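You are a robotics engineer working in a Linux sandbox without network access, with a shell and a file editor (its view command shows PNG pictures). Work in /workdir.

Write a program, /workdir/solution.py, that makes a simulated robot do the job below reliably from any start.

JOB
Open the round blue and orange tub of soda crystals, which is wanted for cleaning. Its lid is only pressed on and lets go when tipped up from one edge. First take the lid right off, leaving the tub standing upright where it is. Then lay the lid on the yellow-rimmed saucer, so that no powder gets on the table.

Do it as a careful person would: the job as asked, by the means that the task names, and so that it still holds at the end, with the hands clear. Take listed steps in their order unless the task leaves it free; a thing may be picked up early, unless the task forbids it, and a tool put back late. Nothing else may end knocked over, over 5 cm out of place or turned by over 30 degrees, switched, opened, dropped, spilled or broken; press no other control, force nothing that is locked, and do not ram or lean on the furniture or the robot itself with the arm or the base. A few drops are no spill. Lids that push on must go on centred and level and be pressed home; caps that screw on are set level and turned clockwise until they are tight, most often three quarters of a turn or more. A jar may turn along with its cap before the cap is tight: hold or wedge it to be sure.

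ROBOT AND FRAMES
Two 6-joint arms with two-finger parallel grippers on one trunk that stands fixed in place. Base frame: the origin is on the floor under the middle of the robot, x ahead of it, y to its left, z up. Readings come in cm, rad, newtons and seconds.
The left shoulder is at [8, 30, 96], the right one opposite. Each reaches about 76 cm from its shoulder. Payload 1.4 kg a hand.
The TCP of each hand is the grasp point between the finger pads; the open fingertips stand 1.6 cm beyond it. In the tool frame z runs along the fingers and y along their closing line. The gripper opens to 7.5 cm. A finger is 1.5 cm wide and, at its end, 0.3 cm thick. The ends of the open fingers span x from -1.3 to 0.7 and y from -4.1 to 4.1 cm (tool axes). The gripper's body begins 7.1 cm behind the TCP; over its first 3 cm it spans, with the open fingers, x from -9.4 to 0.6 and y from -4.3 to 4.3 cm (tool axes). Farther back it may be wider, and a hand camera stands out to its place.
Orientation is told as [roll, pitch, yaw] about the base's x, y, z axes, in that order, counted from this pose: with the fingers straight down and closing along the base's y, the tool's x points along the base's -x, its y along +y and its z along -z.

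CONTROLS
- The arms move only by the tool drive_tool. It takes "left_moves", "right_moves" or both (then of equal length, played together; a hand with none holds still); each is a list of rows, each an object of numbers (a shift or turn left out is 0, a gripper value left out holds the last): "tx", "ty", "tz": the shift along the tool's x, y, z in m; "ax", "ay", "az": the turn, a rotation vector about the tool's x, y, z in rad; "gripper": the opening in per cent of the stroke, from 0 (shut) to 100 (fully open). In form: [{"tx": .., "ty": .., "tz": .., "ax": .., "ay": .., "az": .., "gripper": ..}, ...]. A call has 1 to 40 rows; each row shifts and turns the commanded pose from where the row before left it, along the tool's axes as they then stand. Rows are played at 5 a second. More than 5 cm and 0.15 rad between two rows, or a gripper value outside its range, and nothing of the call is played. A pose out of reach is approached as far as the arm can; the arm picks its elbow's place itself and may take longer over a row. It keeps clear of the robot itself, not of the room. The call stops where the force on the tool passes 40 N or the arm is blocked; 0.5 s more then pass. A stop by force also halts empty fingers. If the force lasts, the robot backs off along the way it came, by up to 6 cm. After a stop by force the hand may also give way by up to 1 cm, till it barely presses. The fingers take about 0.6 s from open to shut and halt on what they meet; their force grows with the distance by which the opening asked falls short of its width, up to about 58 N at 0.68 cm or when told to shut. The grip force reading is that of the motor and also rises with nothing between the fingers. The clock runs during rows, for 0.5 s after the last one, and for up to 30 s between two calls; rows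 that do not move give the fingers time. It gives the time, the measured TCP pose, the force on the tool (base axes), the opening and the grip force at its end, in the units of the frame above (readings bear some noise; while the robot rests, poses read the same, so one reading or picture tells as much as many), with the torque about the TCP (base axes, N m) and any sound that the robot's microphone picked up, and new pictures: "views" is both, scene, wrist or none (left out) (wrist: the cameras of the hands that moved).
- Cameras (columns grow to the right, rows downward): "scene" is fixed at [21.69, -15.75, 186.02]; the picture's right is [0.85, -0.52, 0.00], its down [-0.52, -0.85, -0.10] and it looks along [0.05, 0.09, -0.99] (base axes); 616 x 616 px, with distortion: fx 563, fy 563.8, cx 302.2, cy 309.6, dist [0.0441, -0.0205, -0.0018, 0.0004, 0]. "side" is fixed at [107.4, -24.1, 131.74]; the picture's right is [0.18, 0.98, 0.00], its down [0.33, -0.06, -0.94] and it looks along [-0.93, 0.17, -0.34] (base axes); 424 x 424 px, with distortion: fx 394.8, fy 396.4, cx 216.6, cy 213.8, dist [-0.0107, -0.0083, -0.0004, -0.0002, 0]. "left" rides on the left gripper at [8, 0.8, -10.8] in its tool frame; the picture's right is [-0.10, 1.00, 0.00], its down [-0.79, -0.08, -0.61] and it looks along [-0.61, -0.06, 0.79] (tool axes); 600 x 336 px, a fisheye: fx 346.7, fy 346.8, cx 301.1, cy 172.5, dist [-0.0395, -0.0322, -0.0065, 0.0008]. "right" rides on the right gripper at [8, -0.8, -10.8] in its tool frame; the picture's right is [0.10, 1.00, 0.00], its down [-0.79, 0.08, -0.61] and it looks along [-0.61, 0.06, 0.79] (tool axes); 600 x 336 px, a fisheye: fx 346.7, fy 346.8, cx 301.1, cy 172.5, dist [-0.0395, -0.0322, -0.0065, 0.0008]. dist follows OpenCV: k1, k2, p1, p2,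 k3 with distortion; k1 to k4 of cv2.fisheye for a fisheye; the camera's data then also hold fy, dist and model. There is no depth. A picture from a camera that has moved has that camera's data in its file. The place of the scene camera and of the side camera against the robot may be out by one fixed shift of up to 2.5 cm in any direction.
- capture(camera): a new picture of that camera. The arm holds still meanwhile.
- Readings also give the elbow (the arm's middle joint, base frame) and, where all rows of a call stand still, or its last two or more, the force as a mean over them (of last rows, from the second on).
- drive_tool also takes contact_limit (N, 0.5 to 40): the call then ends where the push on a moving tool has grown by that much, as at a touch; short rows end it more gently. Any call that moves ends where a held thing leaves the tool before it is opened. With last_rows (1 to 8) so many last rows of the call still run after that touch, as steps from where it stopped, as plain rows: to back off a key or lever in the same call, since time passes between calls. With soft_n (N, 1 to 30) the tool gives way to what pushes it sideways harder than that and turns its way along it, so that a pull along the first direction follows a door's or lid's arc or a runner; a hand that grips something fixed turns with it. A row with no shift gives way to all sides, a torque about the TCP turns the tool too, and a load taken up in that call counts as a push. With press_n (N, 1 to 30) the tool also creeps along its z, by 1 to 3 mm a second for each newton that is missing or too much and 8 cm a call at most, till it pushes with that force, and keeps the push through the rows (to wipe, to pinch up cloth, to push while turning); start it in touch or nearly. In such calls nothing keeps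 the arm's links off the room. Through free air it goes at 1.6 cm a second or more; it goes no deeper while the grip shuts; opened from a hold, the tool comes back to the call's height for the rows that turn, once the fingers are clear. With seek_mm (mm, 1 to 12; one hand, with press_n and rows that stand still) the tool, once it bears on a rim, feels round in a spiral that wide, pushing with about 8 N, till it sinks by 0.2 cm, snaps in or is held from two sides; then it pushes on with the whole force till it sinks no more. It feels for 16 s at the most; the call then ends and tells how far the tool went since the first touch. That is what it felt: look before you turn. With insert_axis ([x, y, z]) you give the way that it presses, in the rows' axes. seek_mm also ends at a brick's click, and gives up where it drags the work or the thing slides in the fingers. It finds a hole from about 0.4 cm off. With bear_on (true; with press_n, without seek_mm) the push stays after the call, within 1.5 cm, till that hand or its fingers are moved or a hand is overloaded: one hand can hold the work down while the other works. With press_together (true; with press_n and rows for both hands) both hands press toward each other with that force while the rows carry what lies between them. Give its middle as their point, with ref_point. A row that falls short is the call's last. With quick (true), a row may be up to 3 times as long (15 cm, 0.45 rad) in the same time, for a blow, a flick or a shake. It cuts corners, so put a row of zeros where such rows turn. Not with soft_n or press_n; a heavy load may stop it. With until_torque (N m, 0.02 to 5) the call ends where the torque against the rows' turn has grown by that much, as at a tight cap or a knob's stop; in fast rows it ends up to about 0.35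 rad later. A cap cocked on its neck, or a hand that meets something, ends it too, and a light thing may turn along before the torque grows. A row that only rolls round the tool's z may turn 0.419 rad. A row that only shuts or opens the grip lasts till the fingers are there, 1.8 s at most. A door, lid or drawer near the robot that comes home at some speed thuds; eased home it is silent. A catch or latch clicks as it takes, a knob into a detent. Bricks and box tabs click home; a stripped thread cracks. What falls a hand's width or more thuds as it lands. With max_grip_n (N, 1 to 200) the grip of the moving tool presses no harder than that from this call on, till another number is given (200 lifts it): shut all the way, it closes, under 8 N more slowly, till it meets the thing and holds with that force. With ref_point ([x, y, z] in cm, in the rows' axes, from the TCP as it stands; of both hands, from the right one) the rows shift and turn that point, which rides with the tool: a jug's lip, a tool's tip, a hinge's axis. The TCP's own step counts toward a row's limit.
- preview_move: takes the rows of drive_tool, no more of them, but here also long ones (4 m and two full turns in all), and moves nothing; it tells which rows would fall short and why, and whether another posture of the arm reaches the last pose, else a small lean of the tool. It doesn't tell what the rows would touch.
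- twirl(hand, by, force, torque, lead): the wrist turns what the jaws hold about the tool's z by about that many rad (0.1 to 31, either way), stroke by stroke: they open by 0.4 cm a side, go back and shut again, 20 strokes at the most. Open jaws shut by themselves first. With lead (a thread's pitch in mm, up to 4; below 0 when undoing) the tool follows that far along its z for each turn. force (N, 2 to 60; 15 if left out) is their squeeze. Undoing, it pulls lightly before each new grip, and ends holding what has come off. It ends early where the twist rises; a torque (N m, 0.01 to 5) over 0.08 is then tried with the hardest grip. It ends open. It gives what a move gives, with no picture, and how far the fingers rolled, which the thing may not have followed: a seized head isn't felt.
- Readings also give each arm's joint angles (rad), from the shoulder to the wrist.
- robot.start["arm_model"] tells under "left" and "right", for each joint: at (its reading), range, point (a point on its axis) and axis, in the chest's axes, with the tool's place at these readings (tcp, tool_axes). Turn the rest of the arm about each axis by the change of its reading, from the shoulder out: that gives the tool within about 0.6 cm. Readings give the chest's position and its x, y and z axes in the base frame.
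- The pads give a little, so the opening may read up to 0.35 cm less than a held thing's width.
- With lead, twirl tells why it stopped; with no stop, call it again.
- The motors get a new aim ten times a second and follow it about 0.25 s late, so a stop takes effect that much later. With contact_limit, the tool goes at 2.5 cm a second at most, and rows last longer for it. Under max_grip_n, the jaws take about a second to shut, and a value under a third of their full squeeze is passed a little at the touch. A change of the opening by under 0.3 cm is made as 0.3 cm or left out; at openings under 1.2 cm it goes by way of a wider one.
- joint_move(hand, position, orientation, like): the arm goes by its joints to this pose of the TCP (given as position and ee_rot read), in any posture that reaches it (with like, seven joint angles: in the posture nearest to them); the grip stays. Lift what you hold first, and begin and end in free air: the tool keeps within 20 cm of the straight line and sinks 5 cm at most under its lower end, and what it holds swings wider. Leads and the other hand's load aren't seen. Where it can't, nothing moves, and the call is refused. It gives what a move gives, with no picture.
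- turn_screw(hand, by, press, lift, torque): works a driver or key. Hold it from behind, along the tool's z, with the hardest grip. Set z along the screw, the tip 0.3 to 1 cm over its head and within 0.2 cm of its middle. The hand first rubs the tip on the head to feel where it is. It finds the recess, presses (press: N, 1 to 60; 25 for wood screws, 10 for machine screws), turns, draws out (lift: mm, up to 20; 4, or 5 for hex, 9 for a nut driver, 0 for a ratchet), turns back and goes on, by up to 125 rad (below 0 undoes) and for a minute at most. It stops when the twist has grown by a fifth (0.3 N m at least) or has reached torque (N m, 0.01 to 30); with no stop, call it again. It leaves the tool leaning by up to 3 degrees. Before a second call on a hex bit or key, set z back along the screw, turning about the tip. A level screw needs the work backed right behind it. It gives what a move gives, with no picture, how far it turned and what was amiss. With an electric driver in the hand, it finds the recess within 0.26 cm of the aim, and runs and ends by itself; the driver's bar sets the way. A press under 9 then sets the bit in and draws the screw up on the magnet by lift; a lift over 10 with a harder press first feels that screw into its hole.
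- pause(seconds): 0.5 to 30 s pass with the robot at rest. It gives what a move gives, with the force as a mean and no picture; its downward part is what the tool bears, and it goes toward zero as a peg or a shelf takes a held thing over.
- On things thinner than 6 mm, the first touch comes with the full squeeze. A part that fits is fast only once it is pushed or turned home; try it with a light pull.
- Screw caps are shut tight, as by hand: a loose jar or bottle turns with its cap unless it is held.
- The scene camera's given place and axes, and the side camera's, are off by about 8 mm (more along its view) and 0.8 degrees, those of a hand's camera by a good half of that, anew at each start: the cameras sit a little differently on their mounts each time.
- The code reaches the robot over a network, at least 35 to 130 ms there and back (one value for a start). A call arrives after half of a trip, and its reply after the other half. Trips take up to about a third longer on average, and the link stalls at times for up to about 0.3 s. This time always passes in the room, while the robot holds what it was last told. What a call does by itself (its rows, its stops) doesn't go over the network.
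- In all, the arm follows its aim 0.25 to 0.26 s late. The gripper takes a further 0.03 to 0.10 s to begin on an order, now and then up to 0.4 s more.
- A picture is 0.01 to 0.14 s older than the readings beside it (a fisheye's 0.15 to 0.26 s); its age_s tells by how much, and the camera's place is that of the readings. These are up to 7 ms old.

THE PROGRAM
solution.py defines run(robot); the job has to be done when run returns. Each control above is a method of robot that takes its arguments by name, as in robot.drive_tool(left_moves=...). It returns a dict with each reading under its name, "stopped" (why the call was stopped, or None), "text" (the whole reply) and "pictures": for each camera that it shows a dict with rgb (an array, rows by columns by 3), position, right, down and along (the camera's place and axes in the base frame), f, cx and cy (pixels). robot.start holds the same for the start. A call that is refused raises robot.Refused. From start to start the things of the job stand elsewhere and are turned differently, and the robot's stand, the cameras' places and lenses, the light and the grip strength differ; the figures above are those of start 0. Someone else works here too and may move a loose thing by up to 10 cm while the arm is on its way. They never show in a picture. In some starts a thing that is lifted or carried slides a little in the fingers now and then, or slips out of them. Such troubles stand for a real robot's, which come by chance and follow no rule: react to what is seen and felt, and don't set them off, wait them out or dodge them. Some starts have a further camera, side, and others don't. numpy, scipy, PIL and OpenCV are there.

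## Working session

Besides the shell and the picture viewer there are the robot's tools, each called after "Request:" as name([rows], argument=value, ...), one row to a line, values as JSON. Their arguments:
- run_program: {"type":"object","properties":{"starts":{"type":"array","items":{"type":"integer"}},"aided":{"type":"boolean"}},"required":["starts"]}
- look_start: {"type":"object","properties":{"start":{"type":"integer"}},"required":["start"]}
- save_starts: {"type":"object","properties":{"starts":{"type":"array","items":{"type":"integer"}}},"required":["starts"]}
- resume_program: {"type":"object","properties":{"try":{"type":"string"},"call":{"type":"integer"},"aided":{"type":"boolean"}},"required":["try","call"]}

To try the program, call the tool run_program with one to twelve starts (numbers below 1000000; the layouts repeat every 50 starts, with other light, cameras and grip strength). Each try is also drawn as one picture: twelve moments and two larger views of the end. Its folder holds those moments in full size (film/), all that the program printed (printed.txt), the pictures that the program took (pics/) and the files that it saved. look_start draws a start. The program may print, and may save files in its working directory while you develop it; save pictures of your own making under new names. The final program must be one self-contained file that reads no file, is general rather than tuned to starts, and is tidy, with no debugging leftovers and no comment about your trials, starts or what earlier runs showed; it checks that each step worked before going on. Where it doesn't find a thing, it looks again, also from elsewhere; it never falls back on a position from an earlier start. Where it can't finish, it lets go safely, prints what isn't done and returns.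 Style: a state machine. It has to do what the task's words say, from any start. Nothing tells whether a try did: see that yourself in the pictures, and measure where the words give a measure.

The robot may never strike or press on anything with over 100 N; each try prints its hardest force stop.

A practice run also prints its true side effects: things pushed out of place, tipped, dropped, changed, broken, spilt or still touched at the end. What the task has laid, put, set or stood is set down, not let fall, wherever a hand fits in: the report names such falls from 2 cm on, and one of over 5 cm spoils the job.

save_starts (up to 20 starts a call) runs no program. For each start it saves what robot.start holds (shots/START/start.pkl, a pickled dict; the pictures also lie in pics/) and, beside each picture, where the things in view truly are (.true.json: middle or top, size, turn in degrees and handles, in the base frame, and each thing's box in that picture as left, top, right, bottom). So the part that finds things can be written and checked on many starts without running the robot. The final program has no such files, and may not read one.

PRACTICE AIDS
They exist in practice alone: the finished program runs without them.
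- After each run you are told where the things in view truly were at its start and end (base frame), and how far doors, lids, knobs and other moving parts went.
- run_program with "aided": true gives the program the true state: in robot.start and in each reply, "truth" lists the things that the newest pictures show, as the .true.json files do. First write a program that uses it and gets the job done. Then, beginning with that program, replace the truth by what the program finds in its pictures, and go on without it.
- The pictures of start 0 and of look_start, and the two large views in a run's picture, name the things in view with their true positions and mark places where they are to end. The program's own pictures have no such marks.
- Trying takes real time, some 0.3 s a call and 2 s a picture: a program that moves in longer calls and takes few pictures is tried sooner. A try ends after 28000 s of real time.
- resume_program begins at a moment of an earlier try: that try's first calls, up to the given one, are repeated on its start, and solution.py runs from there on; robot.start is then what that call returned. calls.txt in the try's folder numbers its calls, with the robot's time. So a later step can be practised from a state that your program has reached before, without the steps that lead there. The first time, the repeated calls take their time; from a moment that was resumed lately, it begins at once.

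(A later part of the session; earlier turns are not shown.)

```bash
cd /workdir && ls && wc -l src/*.py && cat mk.sh && cat src/e_job.py
```

```text
__pycache__
dev
final_v13.py
mk.sh
mont.py
pics
pl.sh
pl2.sh
runs
sheet.py
shots
show.py
solution.py
src
src_old1
src_v1
src_v10
src_v11
src_v12
src_v13
src_v2
src_v3
src_v4
src_v5
src_v6
src_v7
src_v8
src_v9
start0
tab.py
v
  121 src/a_head.py
  371 src/b_vis.py
  263 src/c_kin.py
  251 src/d_plan.py
  450 src/e_job.py
 1456 total
#!/bin/sh
# mk.sh [extra files]: build solution.py; no extras = the final form
cd /workdir && cat src/a_head.py src/b_vis.py src/c_kin.py src/d_plan.py src/e_job.py "$@" > solution.py && python3 -m py_compile solution.py && wc -l solution.py


# ---------------------------------------------------------------- the job

class Job:
    """The state machine: each state is a method that returns the next one, or None at the end."""

    def __init__(self, robot):
        self.robot = robot
        self.arms = Arms(robot)
        self.layout = None
        self.ways = ()  # the approaches in use
        self.failed = []  # approaches that came to nothing
        self.attempt = 0  # the index of the attempt that is next
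        self.squeeze = 0.0
        self.loads = {}  # by how much each arm is aimed into the tub for that squeeze
        self.eased = False
        self.tub_seen = None  # the tub as the working hand's camera last saw it
        self.closed_at = None  # the lid's place in the layout before it was pulled at
        self.seat = None  # where the fingertips took the lid
        self.laying = None
        self.saucer = None  # its place in the readings of the arm that carries the lid
        self.lid_loose = self.lid_off = self.lid_laid = False
        self.setbacks = []

    # ------------------------------------------------------------ moving

    def top(self, arm):
        """The top of the tub's lid in this arm's readings."""
        return self.layout.tub + arm.offset

    def travel(self, goals, widths=None):
        """Move over the things to these joint angles; an arm without a goal goes home."""
        paths = {}
        for arm in self.arms.both:
            floor = self.top(arm)[2] + 3.5 if self.layout else arm.kin.lowest(arm.home)
            if arm in goals or np.abs(arm.aim - arm.home).max() > 0.05:
                paths[arm] = arm.overhead(goals.get(arm, arm.home), floor)
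        if paths:
            self.arms.drive(paths, widths)

    def park(self, swing=0.0):
        """Take both arms home, clear of the things, and swing them outward by this angle."""
        goals = {arm: arm.home + [swing * np.sign(arm.kin.point[0, 1]), 0, 0, 0, 0, 0]
                 for arm in self.arms.both}
        self.travel(goals)
        for arm in goals:
            self.arms.reset(arm)

    def move_to(self, gap, **options):
        """Take the fingertips straight to this distance from the tub's wall."""
        self.arms.drive({way.arm: way.arm.straight(*way.pose(self.top(way.arm), gap))
                         for way in self.ways}, **options)

    def mend_heights(self):
        """Bring fingertips that are too high or too low to their heights on the tub."""
        self.arms.settle({way.arm: (way.arm.tip + way.slack(self.top(way.arm)) * UP, way.axes)
                          for way in self.ways}, 0.45, pace=0.5)

    def touch(self, gap):
        """Line the fingertips up by sight, then bring them slowly to the wall."""
        for way in self.ways:
            for _ in range(3):
                change = self.find_tub(way.arm, NEAR)
                self.arms.settle({way.arm: way.pose(self.top(way.arm), 1.8)}, 0.4)
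                if change < 0.5:
                    break
        self.arms.settle({way.arm: way.pose(self.top(way.arm), 0.9) for way in self.ways}, pace=1.0)
        self.move_to(gap, pace=0.4)
        self.mend_heights()

    def back_off(self, gap):
        """Take the hands from the tub, lowering them first so that a raised lid is not dragged."""
        for way in self.ways:
            if way.arm.feels_lid():  # a prying finger that has passed the skirt shuts on the lid
                way.depth += way.slack(self.top(way.arm))
                way.width, self.lid_loose = PINCH_WIDTH, True
                self.arms.grip(way.arm, way.width)
        self.mend_heights()
        self.move_to(gap, pace=1.0)

    def next_attempt(self):
        """The attempt that is next, made gentler for each time that an arm was stopped."""
        attempt, stops = ATTEMPTS[self.attempt], sum("blocked" in s for s in self.setbacks)
        if stops:
            first, share = ATTEMPTS[0], 0.9 ** (stops - 1)
            return attempt._replace(lag=share * first.lag, force=share * first.force, lift=0.0)
        return attempt

    def strains(self, loads, attempt):
        """Whether aiming the arms so much farther into the tub is more than one of them bears."""
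        return any(arm.kin.strain(arm.q, arm.aim + load, attempt.lag, attempt.force) > 1
                   for arm, load in loads.items())

    def press(self, attempt):
        """Squeeze the tub's wall between the two hands, as hard as asked or as they can."""
        brace, touches = self.ways[1], [way.arm.tip for way in self.ways]
        self.squeeze, self.loads = 0.0, {way.arm: 0.0 for way in self.ways}
        for step in [3.0] * 7 + [1.5, 0.75]:
            force = self.squeeze + step
            loads = {way.arm: force * way.give(way.arm.q) for way in self.ways}
            more = {arm: load - self.loads[arm] for arm, load in loads.items()}
            if force > attempt.squeeze or self.strains(more, attempt):
                continue
            self.arms.drive({arm: [arm.aim + load] for arm, load in more.items()}, rest=0)
            self.squeeze, self.loads = force, loads
            if brace.slack(self.top(brace.arm)) > 0.8:
                brace.push = level(brace.push)
            if any(flat_distance(way.arm.tip, tip) > 2.2 for way, tip in zip(self.ways, touches)):
                self.relax(pace=3.5)
                raise Setback("the tub slides between the hands")

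    def relax(self, pace=1.0):
        """End the squeeze."""
        paths = {arm: [arm.aim - load] for arm, load in self.loads.items()}
        self.arms.drive(paths, pace=pace, rest=0)

    def take_rim(self, arm):
        """Shut the jaws and feel whether the lid is between them."""
        self.arms.grip(arm, 0.0, max_grip_n=GRIP, rest=2)
        if not arm.feels_lid():
            raise Setback("the fingers missed the lid's rim")

    def carry_to(self, arm, tip, axes):
        """Take the lid, held level and clear of the tub, to this pose."""
        self.arms.drive({arm: arm.overhead(arm.angles(tip, axes), self.top(arm)[2] + 2)}, pace=2.0)

    # ------------------------------------------------------------ looking

    def view(self, camera):
        return Picture(self.robot.capture(camera=camera)["pictures"][camera])

    def fixed_views(self):
        return (self.view(c) for c in ("scene", "side") if c in self.robot.start["pictures"])

    def clear_views(self):
        """Pictures of the fixed cameras with the arms parked, then with them swung aside."""
        for swing in (0.0, 0.3):
            self.park(swing)
            yield from self.fixed_views()

    def adopt(self, layout):
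        """Take over a new layout, in which either the lid or the whole tub may have moved."""
        pulled_at = self.lid_loose and self.closed_at is not None
        if pulled_at and ASKEW < flat_distance(layout.tub, self.closed_at) < TUB_TOP_RADIUS:
            layout.seating = Seating.across(level(layout.tub - self.closed_at))
        elif self.layout:
            moved = level(layout.tub - self.layout.tub)
            for arm in self.arms.both:  # the hands' own cameras have followed a small drift
                arm.offset -= moved if np.linalg.norm(moved) < 3.0 else level(arm.offset)
        self.layout = layout

    def find_tub(self, arm, span):
        """Correct the tub's place by the hand's camera; gives the size of the correction."""
        picture, before = arm.picture(), self.top(arm)
        if self.lid_loose and span > NEAR and not self.layout.seating.askew:
            self.layout.seating = read_seating(picture, arm.apparent(before), arm.lean @ UP)
        top = arm.locate(picture, self.layout.seating.outline, before, span)
        if top is None:
            self.lid_loose |= self.closed_at is not None  # a lid that was pulled at may lie askew
            raise Setback("the tub and its lid are not where they were")
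        if flat_distance(top, before) > MOST_MISMATCH:  # the tub has been moved, not the saucer
            self.layout.tub = self.layout.tub + level(top - before)
        arm.offset = top - self.layout.tub
        return np.linalg.norm(top - before)

    def sight(self, plan):
        """Plan the approaches, look at the tub from their lookouts, and plan anew by that."""
        scale = 1 + 0.2 * (len(self.setbacks) % 3)
        for look in range(5):
            self.ways = plan(self.arms.both, self.layout, self.failed)
            goals = {way.arm: way.arm.angles(*way.lookout(self.top(way.arm), scale))
                     for way in self.ways}
            self.travel(goals, {way.arm: way.width if look else STROKE for way in self.ways})
            if max([self.find_tub(way.arm, FAR) for way in self.ways]) < 2.0 and look:
                self.move_to(STANDOFF, widths={way.arm: way.width for way in self.ways}, pace=1.5)
                return
        raise Setback("the looks at the tub do not agree")

    def tub_at_hand(self, arm):
        """The tub as the camera of a hand that touches it shows it."""
        picture, top = arm.picture(), arm.apparent(self.top(arm))
        return max((fit_outline(picture, self.layout.seating.outline, top, arm.lean @ UP, reach)
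                    for reach in ((14, 8, 4, 3), (8, 4, 3))), key=Fit.merit)

    def lid_gap(self, arm):
        """How far the lid's near edge stands above its seat on the tub; nan if that is unclear."""
        picture, tub = arm.picture(), self.tub_seen
        body = fit_outline(picture, body_outline, tub.top, tub.normal, slack=0.5, lean=0.04)
        return lid_rise(picture, body) if body.share > 0.5 else np.nan

    # ------------------------------------------------------------ states: loosening the lid

    def survey(self):
        """Find the tub and the saucer."""
        for picture in self.clear_views():
            layout = read_layout(picture, self.layout)
            if layout:
                self.adopt(layout)
                return self.sight_lid if self.lid_loose else self.sight_tub
        raise Setback("the saucer and the tub with its lid are not both in view")

    def sight_tub(self):
        """Bring the hands before the tub's wall, on opposite sides."""
        self.sight(plan_clamp)
        return self.clamp

    def clamp(self):
        """Take the tub between the two hands."""
        attempt = self.next_attempt()
        self.touch(0.0)
        loads = {way.arm: attempt.squeeze * way.give(way.arm.q) for way in self.ways}
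        if self.strains(loads, attempt) and not self.eased:
            return self.ease
        self.press(attempt)
        return self.pry

    def ease(self):
        """Draw the tub a finger's breadth nearer if the arms are too stretched to squeeze it."""
        self.eased, arms = True, [way.arm for way in self.ways]
        self.press(LIGHT_HOLD)
        shift = EASING * unit(level(arms[0].kin.point[0] - self.layout.tub))
        self.arms.drive({arm: [arm.shifted(shift)] for arm in arms}, pace=0.4)
        for arm in arms:
            arm.offset += 0.7 * shift
        self.relax()
        self.back_off(STANDOFF + 0.5)
        return self.sight_tub

    def pry(self):
        """Open the jaws under the lid's skirt so that its edge comes up, and ease it down again."""
        way, attempt = self.ways[0], self.next_attempt()
        self.attempt = (self.attempt + 1) % len(ATTEMPTS)
        arm, clamped, self.closed_at = way.arm, way.arm.aim, None
        for lift in np.arange(min(attempt.lift, 0.35 * self.squeeze), 0, -0.4):
            lifting = arm.shifted(0.25 * UP) + arm.kin.give(arm.q, lift * UP)
            if arm.kin.strain(arm.q, lifting, attempt.lag, attempt.force) < 1.13:
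                self.arms.drive({arm: [lifting]}, {arm: PRY_WIDTH + 0.5}, rest=0)
                break
        self.tub_seen = self.tub_at_hand(arm)
        slack = np.clip(way.slack(self.top(arm)) + 0.3, -0.4, 0.8)
        width = PRY_WIDTH + 0.5 + attempt.stroke + slack
        for further in (0.0, 0.5):
            self.lid_loose = True  # if the stroke is cut short, a pull at the lid has to tell
            self.arms.grip(arm, width + further, rest=0)
            self.lid_loose = self.lid_gap(arm) > 0.14
            if self.lid_loose:
                break
        self.arms.drive({arm: [clamped]}, {arm: PRY_WIDTH}, rest=0)
        return self.unclamp

    def unclamp(self):
        """Let go of the tub; if the lid has held, a harder attempt follows."""
        self.relax()
        self.back_off(STANDOFF + 0.5)
        if self.lid_loose:
            self.ways = ()
            return self.survey
        if self.attempt:
            return self.clamp
        raise Setback("the lid does not let go")

    # ------------------------------------------------------------ states: moving the lid

    def sight_lid(self):
        """Bring one hand before the loose lid's rim."""
        self.sight(plan_pinch)
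        return self.pinch

    def pinch(self):
        """Take the loose lid by as much as it stands out from the tub's wall."""
        way = self.ways[0]
        overhang = min(self.layout.seating.overhang(way.ahead), OVERHANG)
        self.touch(-0.2 - overhang)
        if not self.layout.seating.askew:
            self.closed_at = self.layout.tub
        self.take_rim(way.arm)
        self.seat = way.arm.tip
        return self.free if overhang < OVERHANG - 0.7 else self.lift

    def free(self):
        """Raise the lid a little and see to it that the tub stays behind."""
        way = self.ways[0]
        arm, askew = way.arm, self.layout.seating.askew
        self.tub_seen = self.tub_at_hand(arm)
        for rise, back in ((1.4, 0.0), (1.8, 0.15), (2.2, 0.3), (2.8, 0.3)):
            tip = self.seat + rise * UP - back * way.ahead  # the lower finger must not rub the wall
            self.arms.glide(arm, tip, way.axes, 0.5)
            if arm.tip[2] > self.seat[2] + 1.1 and (askew or self.lid_gap(arm) > 0.5):
                return self.draw
        self.arms.glide(arm, self.seat, way.axes, 0.5)
        self.lid_loose = False
        raise Setback("the lid does not come off")

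    def draw(self):
        """Draw the lid out over the tub's rim and rest it there."""
        way, lid = self.ways[0], self.layout.seating
        arm, back = way.arm, self.seat - level(lid.shift) - OVERHANG * way.ahead
        for tip in (self.seat, back):
            self.arms.glide(arm, tip + DRAW_RISE * UP, way.axes, 0.7)
        self.arms.settle({arm: (back + 0.4 * UP, way.axes)}, 0.3, pace=0.5)
        self.arms.grip(arm, PINCH_WIDTH)
        body = self.tub_seen.top - lid.shift, self.tub_seen.normal
        if not lid.askew and body_shift(arm.picture(), *body, -way.ahead) > OVERHANG / 2:
            self.arms.glide(arm, self.seat, way.axes, 0.5)
            raise Setback("the tub has come along with the lid")
        self.seat = back + (OVERHANG - lid.overhang(way.ahead)) * way.ahead
        return self.regrip

    def regrip(self):
        """Take the lid again, now with the fingers well over and under it."""
        way = self.ways[0]
        arm, deep = way.arm, self.seat - 0.1 * way.ahead - 0.2 * UP
        for back in (flat_distance(arm.tip, deep), 0.0):
            self.arms.settle({arm: (deep - back * way.ahead, way.axes)}, 0.3, pace=0.7)
        self.take_rim(arm)
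        return self.lift

    def lift(self):
        """Take the lid right off the tub."""
        way = self.ways[0]
        way.arm.holds_lid = self.lid_off = True
        self.arms.glide(way.arm, self.seat + CARRY_RISE * UP, way.axes, 0.8)
        return self.carry

    def carry(self):
        """Bring the lid over the saucer as the hand's camera shows it."""
        arm = self.ways[0].arm
        _, self.laying = plan_lay(arm, self.layout, np.sign(arm.axes[2, 1]))
        if self.laying is None:
            raise Setback("the hand cannot get at the saucer")
        self.saucer = self.layout.saucer + arm.offset
        self.carry_to(arm, *self.laying.pose(self.saucer, TUB_HEIGHT - SAUCER_HEIGHT + CARRY_RISE))
        self.arms.glide(arm, *self.laying.pose(self.saucer, 12.0), 1.5)
        for rise, span in ((9.0, FAR), (6.5, NEAR)):
            saucer = arm.locate(arm.picture(), saucer_outline, self.saucer, span)
            if saucer is None:
                raise Setback("the saucer is not where it was")
            self.saucer = saucer
            self.arms.settle({arm: self.laying.pose(saucer, rise)}, 0.4, pace=1.5)
        self.layout.saucer[:2] = (self.saucer - arm.offset)[:2]
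        return self.line_up

    def line_up(self):
        """Tip the lid toward the saucer and centre it as the camera overhead shows the two."""
        arm, ahead, rise = self.ways[0].arm, heading(self.laying.azimuth), 5.4
        normal = unit(UP + LAY_DIP * ahead)
        unseen = "the saucer does not show under the lid"
        for _ in range(4):
            self.arms.settle({arm: self.laying.pose(self.saucer, rise, LAY_DIP)}, 0.3, pace=1.0)
            if not arm.feels_lid():
                raise Setback("the lid has slipped from the fingers")
            stray = lid_stray(self.view("scene"), self.layout.saucer, rise, normal)
            if stray is None and unseen not in self.setbacks:  # after that, the hand's view must do
                raise Setback(unseen)
            if stray is None or np.linalg.norm(stray - LAY_LEAD * ahead) < 0.9:
                return self.lay
            self.saucer = self.saucer - (stray - LAY_LEAD * ahead)
        raise Setback("the lid does not come over the saucer's middle")

    def lay(self):
        """Set the lid's far edge down on the saucer; whatever stops the hand ends the descent."""
        arm, pose = self.ways[0].arm, self.laying.pose
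        with suppress(Setback):
            self.arms.glide(arm, *pose(self.saucer, 2.4, LAY_DIP), 0.5)
        return self.release

    def release(self):
        """Open, and let the lid's near edge slide down off the lower finger."""
        arm, pose = self.ways[0].arm, self.laying.pose
        arm.holds_lid = False
        self.arms.grip(arm, LEAVE_WIDTH)
        for rise, back in LEAVE_PATH:
            self.arms.glide(arm, *pose(self.saucer, rise, LEAVE_DIP, back), 0.5)
        return self.check

    def check(self):
        """See where the lid has come to lie; one that is back on the tub is taken again."""
        self.ways = ()
        for picture in self.clear_views():
            if find_lid(picture, self.layout.tub, UP, 4.0) is not None:
                self.lid_off = False
                return self.survey
            stray = lid_stray(picture, self.layout.saucer, 0.6)
            if stray is not None and np.linalg.norm(stray) < 3.0:
                self.lid_laid = True
                return self.finish
        self.setbacks.append("the lid shows neither on the saucer nor on the tub")
        return self.finish

    def finish(self):
        """Leave the hands clear of everything."""
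        self.park()

    # ------------------------------------------------------------ states: after a setback

    def recover(self):
        """Get the hands clear of the things and begin again with a fresh look."""
        if any(arm.holds_lid and arm.feels_lid() for arm in self.arms.both):
            return self.bring_back
        self.failed += self.ways
        try:
            for way in self.ways:
                way.arm.holds_lid = False
                self.arms.grip(way.arm, way.width)
            if any(way.is_at(self.top(way.arm)) for way in self.ways):
                self.back_off(STANDOFF + OVERHANG * self.lid_loose)
        finally:
            self.ways = ()
        if self.lid_laid or len(self.setbacks) >= MOST_SETBACKS:
            return self.finish
        return self.check if self.lid_off else self.survey

    def bring_back(self):
        """Hold the lid over the tub again and look for the saucer anew."""
        way = self.ways[0]
        self.carry_to(way.arm, self.seat + CARRY_RISE * UP, way.axes)
        if self.setbacks[-2:-1] != self.setbacks[-1:] and len(self.setbacks) < MOST_SETBACKS:
            for picture in self.fixed_views():
                for disc in find_discs(picture, SURVEY_HEIGHT):
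                    saucer = disc.at_height(self.layout.saucer[2])
                    if (flat_distance(saucer, self.layout.tub) > LID_RADIUS + SAUCER_RADIUS - 1
                            and abs(disc.placed(SAUCER_RADIUS)[2] - saucer[2]) < 5):
                        self.layout.saucer = saucer
                        return self.carry
        return self.put_back

    def put_back(self):
        """Rest the lid on the tub, standing out so far that the lower finger misses the rim."""
        way = self.ways[0]
        spare = max(self.layout.seating.overhang(way.ahead) - OVERHANG, 0)
        for rise in (DRAW_RISE, 0.3):
            tip = self.seat - (0.6 - spare) * way.ahead + rise * UP
            self.arms.settle({way.arm: (tip, way.axes)}, 0.3, pace=0.5)
        way.arm.holds_lid = self.lid_off = False
        return self.recover


def run(robot):
    job = Job(robot)
    state = job.survey
    while state is not None:
        try:
            state = state()
        except (Setback, robot.Refused) as setback:
            job.setbacks.append(str(setback))
            state = job.recover if len(job.setbacks) < MOST_SETBACKS + 4 else None
    if not job.lid_laid:
        undone = "lay the lid" if job.lid_off else "take the lid off the tub and lay it"
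        print(f"Not done: {undone} on the saucer ({job.setbacks[-1]}).")
```

```bash
cd /workdir && cat src/a_head.py src/d_plan.py
```

```text
"""Open the tub of soda crystals and lay its lid on the saucer.

The tub is wider than a gripper opens, and a hand on the lid only holds the lid shut. So
both hands clamp the tub's wall between their fingertips, and one of them opens its jaws
under the lid's skirt: the lower finger stays on the wall while the upper one tips the lid
up. One hand then pinches the rim of the loose lid, draws it out far enough for a deep grip,
carries it over and lays it down. The fixed cameras give the layout, and the hands' cameras
place each thing in the readings of their own soft arm.

Lengths are in cm, angles in rad, forces in N.
"""
from collections import namedtuple
from contextlib import suppress
from dataclasses import dataclass

import cv2
import numpy as np
from scipy.ndimage import map_coordinates
from scipy.optimize import least_squares
from scipy.spatial.transform import Rotation

# The things. Heights on the tub count from the top of its lid.
LID_RADIUS, LID_HEIGHT = 5.9, 0.88
RING_INNER, RING_OUTER, RING_DEPTH = 4.3, 4.95, 0.14  # the blue ring printed on the lid
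TUB_HEIGHT, TUB_TOP_RADIUS, TUB_FOOT_RADIUS = 11.1, 5.53, 4.99
LABEL_TOP, LABEL_BOTTOM = 1.47, 10.77
SAUCER_RADIUS, SAUCER_HEIGHT = 7.0, 1.9

# The robot.
HANDS = ("left", "right")
JOINTS = [0, 1, 3, 4, 5, 6]
STIFFNESS = np.array([80.0, 80.0, 80.0, 15.0, 15.0, 15.0])  # N m / rad
FRICTION_LAG = np.array([4, 11, 7, 7, 6, 4]) / 1000  # how far a moving joint trails its aim
LEAST_BEND = 0.15  # an elbow that is straighter than this does not follow its aim
STROKE = 7.5
TIP = np.array([-0.15, 0.0, 1.55])  # middle of the fingers' ends, tool axes
TIP_HALF_WIDTH = 0.6
# A finger's outline in the hand camera's view, tool axes, y counted from its pad.
FINGER = np.array([[0.6, 2.24, -5.0], [0.6, 1.55, -3.3], [0.6, 0.76, -1.5], [0.6, 0.26, 1.1],
                   [0.47, 0.15, 1.53], [0.47, 0.0, 1.53], [-0.79, 0.0, 1.3], [-2.55, 0.0, -1.0],
                   [-3.78, 0.0, -3.0]])
# Balls (tool axes, radius) that stand for the fingertips, the camera, the motor and the body.
HULL = np.array([[*TIP, 1], [8, 0, -10.8, 2.4], [-4.4, 0, -13, 3], [-4.4, 0, -18, 3]]
                + [[x, y, z, 0.3] for x in (0.4, -9.2) for y in (-4, 4) for z in (-7.3, -10)])
# The outline of a lid that is pinched by its rim, tool axes.
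HELD_LID = np.array([[6.3 * np.sin(t), y, 4.5 + 6.3 * np.cos(t)]
                     for t in np.linspace(0, 2 * np.pi, 24) for y in (-0.9, 0.9)])
FINGERS_DOWN = np.diag([-1.0, 1.0, -1.0])
UP = np.array([0.0, 0.0, 1.0])

NEAR, FAR = 2.5, 8.0  # how far from its guessed place a hand's camera looks for a thing
MOST_MISMATCH = 4.5  # between where a hand's camera and where a fixed camera puts a thing
ASKEW = 1.3  # a lid that is shifted farther than this lies across the tub's rim
SURVEY_HEIGHT = 95.0  # about the height at which the fixed cameras look for things
MOST_SETBACKS = 8


class Setback(Exception):
    """A step did not work out."""


# ---------------------------------------------------------------- geometry

def unit(v):
    v = np.asarray(v, float)
    return v / np.linalg.norm(v, axis=-1, keepdims=True)


def turn(vector):
    return cv2.Rodrigues(np.asarray(vector, float))[0]


def turn_vector(matrix):
    return Rotation.from_matrix(matrix).as_rotvec()


def heading(azimuth):
    return np.array([np.cos(azimuth), np.sin(azimuth), 0.0])


def azimuth_of(v):
    return np.arctan2(v[1], v[0])


def level(v):
    return v * [1, 1, 0]


def flat_distance(a, b):
    return float(np.hypot(a[0] - b[0], a[1] - b[1]))


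def lattice(xs, ys, zs):
    return np.stack(np.meshgrid(xs, ys, zs), -1).reshape(-1, 3)


def spokes(normal, count):
    """Unit vectors all round the given normal."""
    a = unit(np.cross([0.0, 1.0, 0.0], normal))
    t = np.linspace(0, 2 * np.pi, count, endpoint=False)
    return np.outer(np.cos(t), a) + np.outer(np.sin(t), np.cross(normal, a))


def side_grip(azimuth, dip, side):
    """Tool axes with the fingers one above the other, dipping below the horizontal."""
    z = heading(azimuth) * np.cos(dip) - UP * np.sin(dip)
    y = side * unit(UP - z * z[2])
    return np.column_stack([np.cross(y, z), y, z])


def level_grip(azimuth, dip):
    """Tool axes with the fingers side by side, dipping below the horizontal."""
    z, y = heading(azimuth) * np.cos(dip) - UP * np.sin(dip), heading(azimuth + np.pi / 2)
    return np.column_stack([np.cross(y, z), y, z])


def wall_radius(depth):
    """The tub's radius this far under the top of its lid."""
    return np.interp(depth, [0.4, TUB_HEIGHT], [TUB_TOP_RADIUS, TUB_FOOT_RADIUS])




# ---------------------------------------------------------------- planning

# The squeeze asked for, the lag and the force that an arm's strain is measured against, the
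# prying arm's upward push, and its jaws' stroke.
Attempt = namedtuple("Attempt", "squeeze lag force lift stroke")
ATTEMPTS = (Attempt(12.0, 8.9, 21.0, 3.0, 2.0),
            Attempt(16.5, 10.0, 36.0, 3.5, 2.3),
            Attempt(21.0, 10.8, 60.0, 4.0, 2.6))
LIGHT_HOLD, EASING = Attempt(6.0, 10.0, 36.0, 0.0, 0.0), 2.5  # for a tub at the end of the reach
USUAL_SQUEEZE, AMPLE_SQUEEZE = 14.0, 18.0
PRY_DEPTH, PRY_WIDTH, PRY_LEAN = 2.25, 0.4, np.radians(7)
SWAYS = np.radians([0, 8, 16])
BRACE_DOWNWARD = 0.3
BRACES = ((36, 3.4, 0.0), (32, 3.2, 0.1), (28, 3.0, 0.4))  # dip in degrees, depth, drawback
BRACE_LOOKOUTS = ((48, 7.5, 11.7), (40, 6.5, 12.3), (32, 5.5, 12.8))  # dip in degrees, up, back
PINCH_DEPTH, PINCH_WIDTH, OVERHANG, GRIP = 0.4, 3.0, 2.8, 30
DRAW_RISE = 3.6  # enough for the far edge of a lid that sags in the pinch to clear the tub's rim
CARRY_RISE = 7.0
LAY_SHORT = 2.0  # how far before the saucer's middle the fingertips set the lid down
LAY_LEAD = 0.5  # how far beyond that middle the lid then is; it slides back when let go
LAY_DIP, LEAVE_DIP = np.radians([14, 38])
LEAVE_WIDTH = 3.5
LEAVE_PATH = ((1.8, -0.1), (2.4, 4.2))  # how far up and back the opened hand goes from the lid
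STANDOFF = 2.6
CLUTTER_HEIGHT = 5.0  # small things may stand about unseen


@dataclass
class Layout:
    """The top of the tub's lid and the middle of the saucer's rim."""
    tub: np.ndarray
    saucer: np.ndarray
    seating: Seating

    def crowding(self, centres, radii):
        """How near these balls come to the table, the things and the trunk; inf if they touch."""
        heights = centres[:, 2] - (self.tub[2] - TUB_HEIGHT)
        rooms = [heights, np.maximum(centres[:, 0] - 15, centres[:, 2] - 103)]
        for middle, radius, height in ((self.tub, LID_RADIUS, TUB_HEIGHT),
                                       (self.saucer, SAUCER_RADIUS + 2, SAUCER_HEIGHT)):
            outside = np.linalg.norm(level(centres - middle), axis=1) - radius
            rooms.append(np.maximum(outside, heights - height))
        room = (np.array(rooms) - radii).min()
        beyond = level(centres - self.tub) @ (self.saucer - self.tub) < 0
        stoop = (CLUTTER_HEIGHT - heights + radii)[beyond].max(initial=0)
        return np.inf if room < 0.5 else 0.4 * max(3.0 - room, 0) ** 2 + stoop


def read_layout(picture, earlier):
    """The layout that a fixed camera shows, or None."""
    discs = find_discs(picture, SURVEY_HEIGHT)[:2]
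    if len(discs) < 2:
        return None
    lid, saucer = sorted(discs, key=lambda disc: -disc.band)
    tub = lid.placed(LID_RADIUS)
    if earlier:
        if abs(tub[2] - earlier.tub[2]) > TUB_HEIGHT / 2:
            return None
        tub = lid.at_height(earlier.tub[2])
    return Layout(tub, saucer.at_height(tub[2] - TUB_HEIGHT + SAUCER_HEIGHT), Seating())


@dataclass
class Approach:
    """How a hand meets the tub's wall."""
    arm: Arm
    ahead: np.ndarray  # the way it comes
    push: np.ndarray  # its force for each newton of squeeze
    axes: np.ndarray
    depth: float  # under the top of the lid
    width: float

    @property
    def distance(self):
        """How far before the tub's axis the fingertips touch."""
        aside = self.width / 2 * np.cross(UP, self.ahead) @ self.axes[:, 1]
        return np.sqrt(wall_radius(self.depth) ** 2 - aside ** 2)

    def pose(self, top, gap=0.0):
        corner = self.axes[:, 0] * TIP_HALF_WIDTH * np.clip(8 * self.ahead @ self.axes[:, 0], -1, 1)
        return top - (self.distance + gap) * self.ahead - self.depth * UP - corner, self.axes

    def slack(self, top):
        """How far the fingertips are below their height."""
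        return self.pose(top)[0][2] - self.arm.tip[2]

    def is_at(self, top):
        """Whether the fingertips are at the tub rather than on their way to it."""
        return abs(self.slack(top)) < 4 and flat_distance(self.arm.tip, self.pose(top)[0]) < 5

    def lookout(self, top, scale):
        """A pose above the things from which the hand's camera has the tub in view."""
        x, y, z = self.axes.T
        if abs(y[2]) > 0.5:
            views = [(9.5 * UP - 10.5 * unit(level(z)) + 2 * unit(level(x)), self.axes)]
        else:
            views = [(up * UP - back * self.ahead, level_grip(azimuth_of(z), np.radians(dip)))
                     for dip, up, back in BRACE_LOOKOUTS]
        easier = np.sign(np.cross(z, top - self.arm.kin.point[0])[2]) * UP
        swings = [turn(angle * easier) for angle in np.arange(0, 0.6, 0.08)]
        poses = [(top + size * swing @ place, swing @ axes)
                 for size in (scale, 1.0) for place, axes in views for swing in swings]
        return max(poses, key=lambda pose: min(self.arm.kin.margin(self.arm.solve(*pose)), 0.15))

    def give(self, q):
        """The joints' give for each newton of squeeze, whose level part aims at the tub's axis."""
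        kin, axis = self.arm.kin, TIP + self.distance * self.ahead @ self.axes
        return kin.give(q, level(self.push), axis) + kin.give(q, self.push[2] * UP)

    def hardship(self, layout):
        poses = [self.pose(layout.tub, gap) for gap in (0.0, STANDOFF + 0.5)]
        return hardship(self.arm, layout, poses, self.give)


def hardship(arm, layout, poses, give=None):
    """How badly the poses suit an arm, the first being that of its work."""
    kin, cost = arm.kin, 0.0
    for index, (tip, axes) in enumerate(poses):
        q = arm.solve(tip + arm.offset, axes)
        margin = kin.margin(q)
        if margin < -0.5:
            return np.inf
        if index == 0:
            centres, radii = kin.balls(q)
            centres = tip + (centres[1:] - centres[0]) @ arm.lean
            cost += layout.crowding(centres, radii[1:])
        if index == 0 and give:
            loaded = q + USUAL_SQUEEZE * give(q)
            margin = min(margin, kin.margin(loaded) + 0.1)
            most = USUAL_SQUEEZE / max(kin.strain(q, loaded), 0.1)
            cost += 0.03 * max(AMPLE_SQUEEZE - most, 0) ** 2
        cost += 20 * max(0.3 - margin, 0) ** 2 + 60 * max(0.03 - margin, 0)
    return cost


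def awkwardness(slant):
    """The drawback of meeting the wall aslant; past 30 degrees the pads lose their hold."""
    return slant ** 2 + 8 * max(abs(slant) - 0.53, 0)


def pry_ways(arm, azimuth):
    """Approaches, with their drawbacks, in which only the lower finger's pad meets the wall."""
    inward, aside = heading(azimuth), heading(azimuth + np.pi / 2)
    for slant in np.radians([0, 10, -10, 20, -20, 30, -30, 36, -36]):
        for sway in SWAYS[:3 if slant else 1]:
            y = unit(UP - inward * np.tan(PRY_LEAN) + aside * np.tan(sway) * np.sign(slant))
            z = heading(azimuth + slant)
            z = unit(z - UP * (z @ y) / y[2])
            drawback = awkwardness(slant) + (4 * sway) ** 2
            for side in (1, -1):
                axes = np.column_stack([np.cross(side * y, z), side * y, z])
                yield drawback, Approach(arm, inward, inward, axes, PRY_DEPTH, PRY_WIDTH)


def brace_ways(arm, azimuth):
    """Approaches, with their drawbacks, in which the wall lies between the wide open fingertips."""
    push = heading(azimuth) - BRACE_DOWNWARD * UP
    for slant in np.radians([0, 10, -10, 20, -20, 30, -30, 38, -38]):
        for dip, depth, drawback in BRACES:
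            ahead, axes = heading(azimuth + slant), level_grip(azimuth + slant, np.radians(dip))
            yield drawback + awkwardness(slant), Approach(arm, ahead, push, axes, depth, STROKE)


def pinch_ways(arm, side, lid):
    """Approaches, with their drawbacks, to where the lid stands out from the wall."""
    for azimuth in np.radians(np.arange(-150, 151, 7.5)):
        ahead, axes = heading(azimuth), side_grip(azimuth, 0.04, side)
        depth = PINCH_DEPTH - LID_RADIUS * lid.slope @ ahead
        overhang = lid.overhang(ahead)
        if overhang > -0.2:
            drawback = np.hypot(*lid.shift[:2]) - overhang + 30 * max(-overhang, 0)
            yield drawback, Approach(arm, ahead, np.zeros(3), axes, depth, PINCH_WIDTH)


def dislike(way, failed):
    """The drawback of an approach for being like those that have failed."""
    return sum(1.5 for other in failed if other.arm is way.arm and other.width == way.width
               and other.ahead @ way.ahead > 0.97)


def best_way(ways, layout, failed, bound):
    """The least cost and its approach; those with a drawback over `bound` are passed over."""
    best = np.inf, None
    for cost, way in ways:
        cost += dislike(way, failed)
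        if cost < min(best[0], bound):
            cost += way.hardship(layout)
            if cost < best[0]:
                best = cost, way
    return best


def plan_clamp(arms, layout, failed):
    """The prying and the bracing hand's approaches, from opposite sides of the tub."""
    best = np.inf, None
    for azimuth in np.radians(np.arange(-155, -24, 5)):
        sides = list(zip(arms, (azimuth, azimuth + np.pi)))
        for prying, bracing in (sides, sides[::-1]):
            cost, brace = best_way(brace_ways(*bracing), layout, failed, best[0])
            if cost < best[0]:
                extra, pry = best_way(pry_ways(*prying), layout, failed, best[0] - cost)
                if cost + extra < best[0]:
                    best = cost + extra, (pry, brace)
    if best[1] is None:
        raise Setback("the hands cannot get at the tub from two sides")
    return best[1]


@dataclass
class Laying:
    """How a hand that holds the lid by its rim comes at the saucer."""
    azimuth: float
    side: float

    def pose(self, saucer, rise, dip=0.0, back=0.0):
        """The pose with the lid over the saucer's middle and the fingertips `rise` over its rim."""
        tip = saucer - (LAY_SHORT + back) * heading(self.azimuth) + rise * UP
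        return tip, side_grip(self.azimuth, dip, self.side)


def plan_lay(arm, layout, side):
    """The least cost of laying the lid with this hand, and the way to do it."""
    best, saucer = (np.inf, None), layout.saucer
    for azimuth in np.radians(np.arange(-120, 121, 10)):
        lay = Laying(azimuth, side)
        coming = [lay.pose(saucer, 3.0, LAY_DIP), lay.pose(saucer, 6.0), lay.pose(saucer, 16.0)]
        leaving = [lay.pose(saucer, rise, LEAVE_DIP, back) for rise, back in LEAVE_PATH[::-1]]
        cost = hardship(arm, layout, coming) + hardship(arm, layout, leaving)
        facing = heading(azimuth) @ unit(saucer - layout.tub)
        cost += max(facing, 0) * max(34 - flat_distance(saucer, layout.tub), 0) / 8
        if cost < best[0]:
            best = cost, lay
    return best


def plan_pinch(arms, layout, failed):
    """The approach of the hand that is to take the lid by its rim and carry it."""
    best = np.inf, None
    for arm in arms:
        for side in (1, -1):
            laying, _ = plan_lay(arm, layout, side)
            if laying < best[0]:
                ways = pinch_ways(arm, side, layout.seating)
                cost, pinch = best_way(ways, layout, failed, best[0] - laying)
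                if laying + cost < best[0]:
                    best = laying + cost, (pinch,)
    if best[1] is None:
        raise Setback("no hand can take the lid to the saucer")
    return best[1]
```

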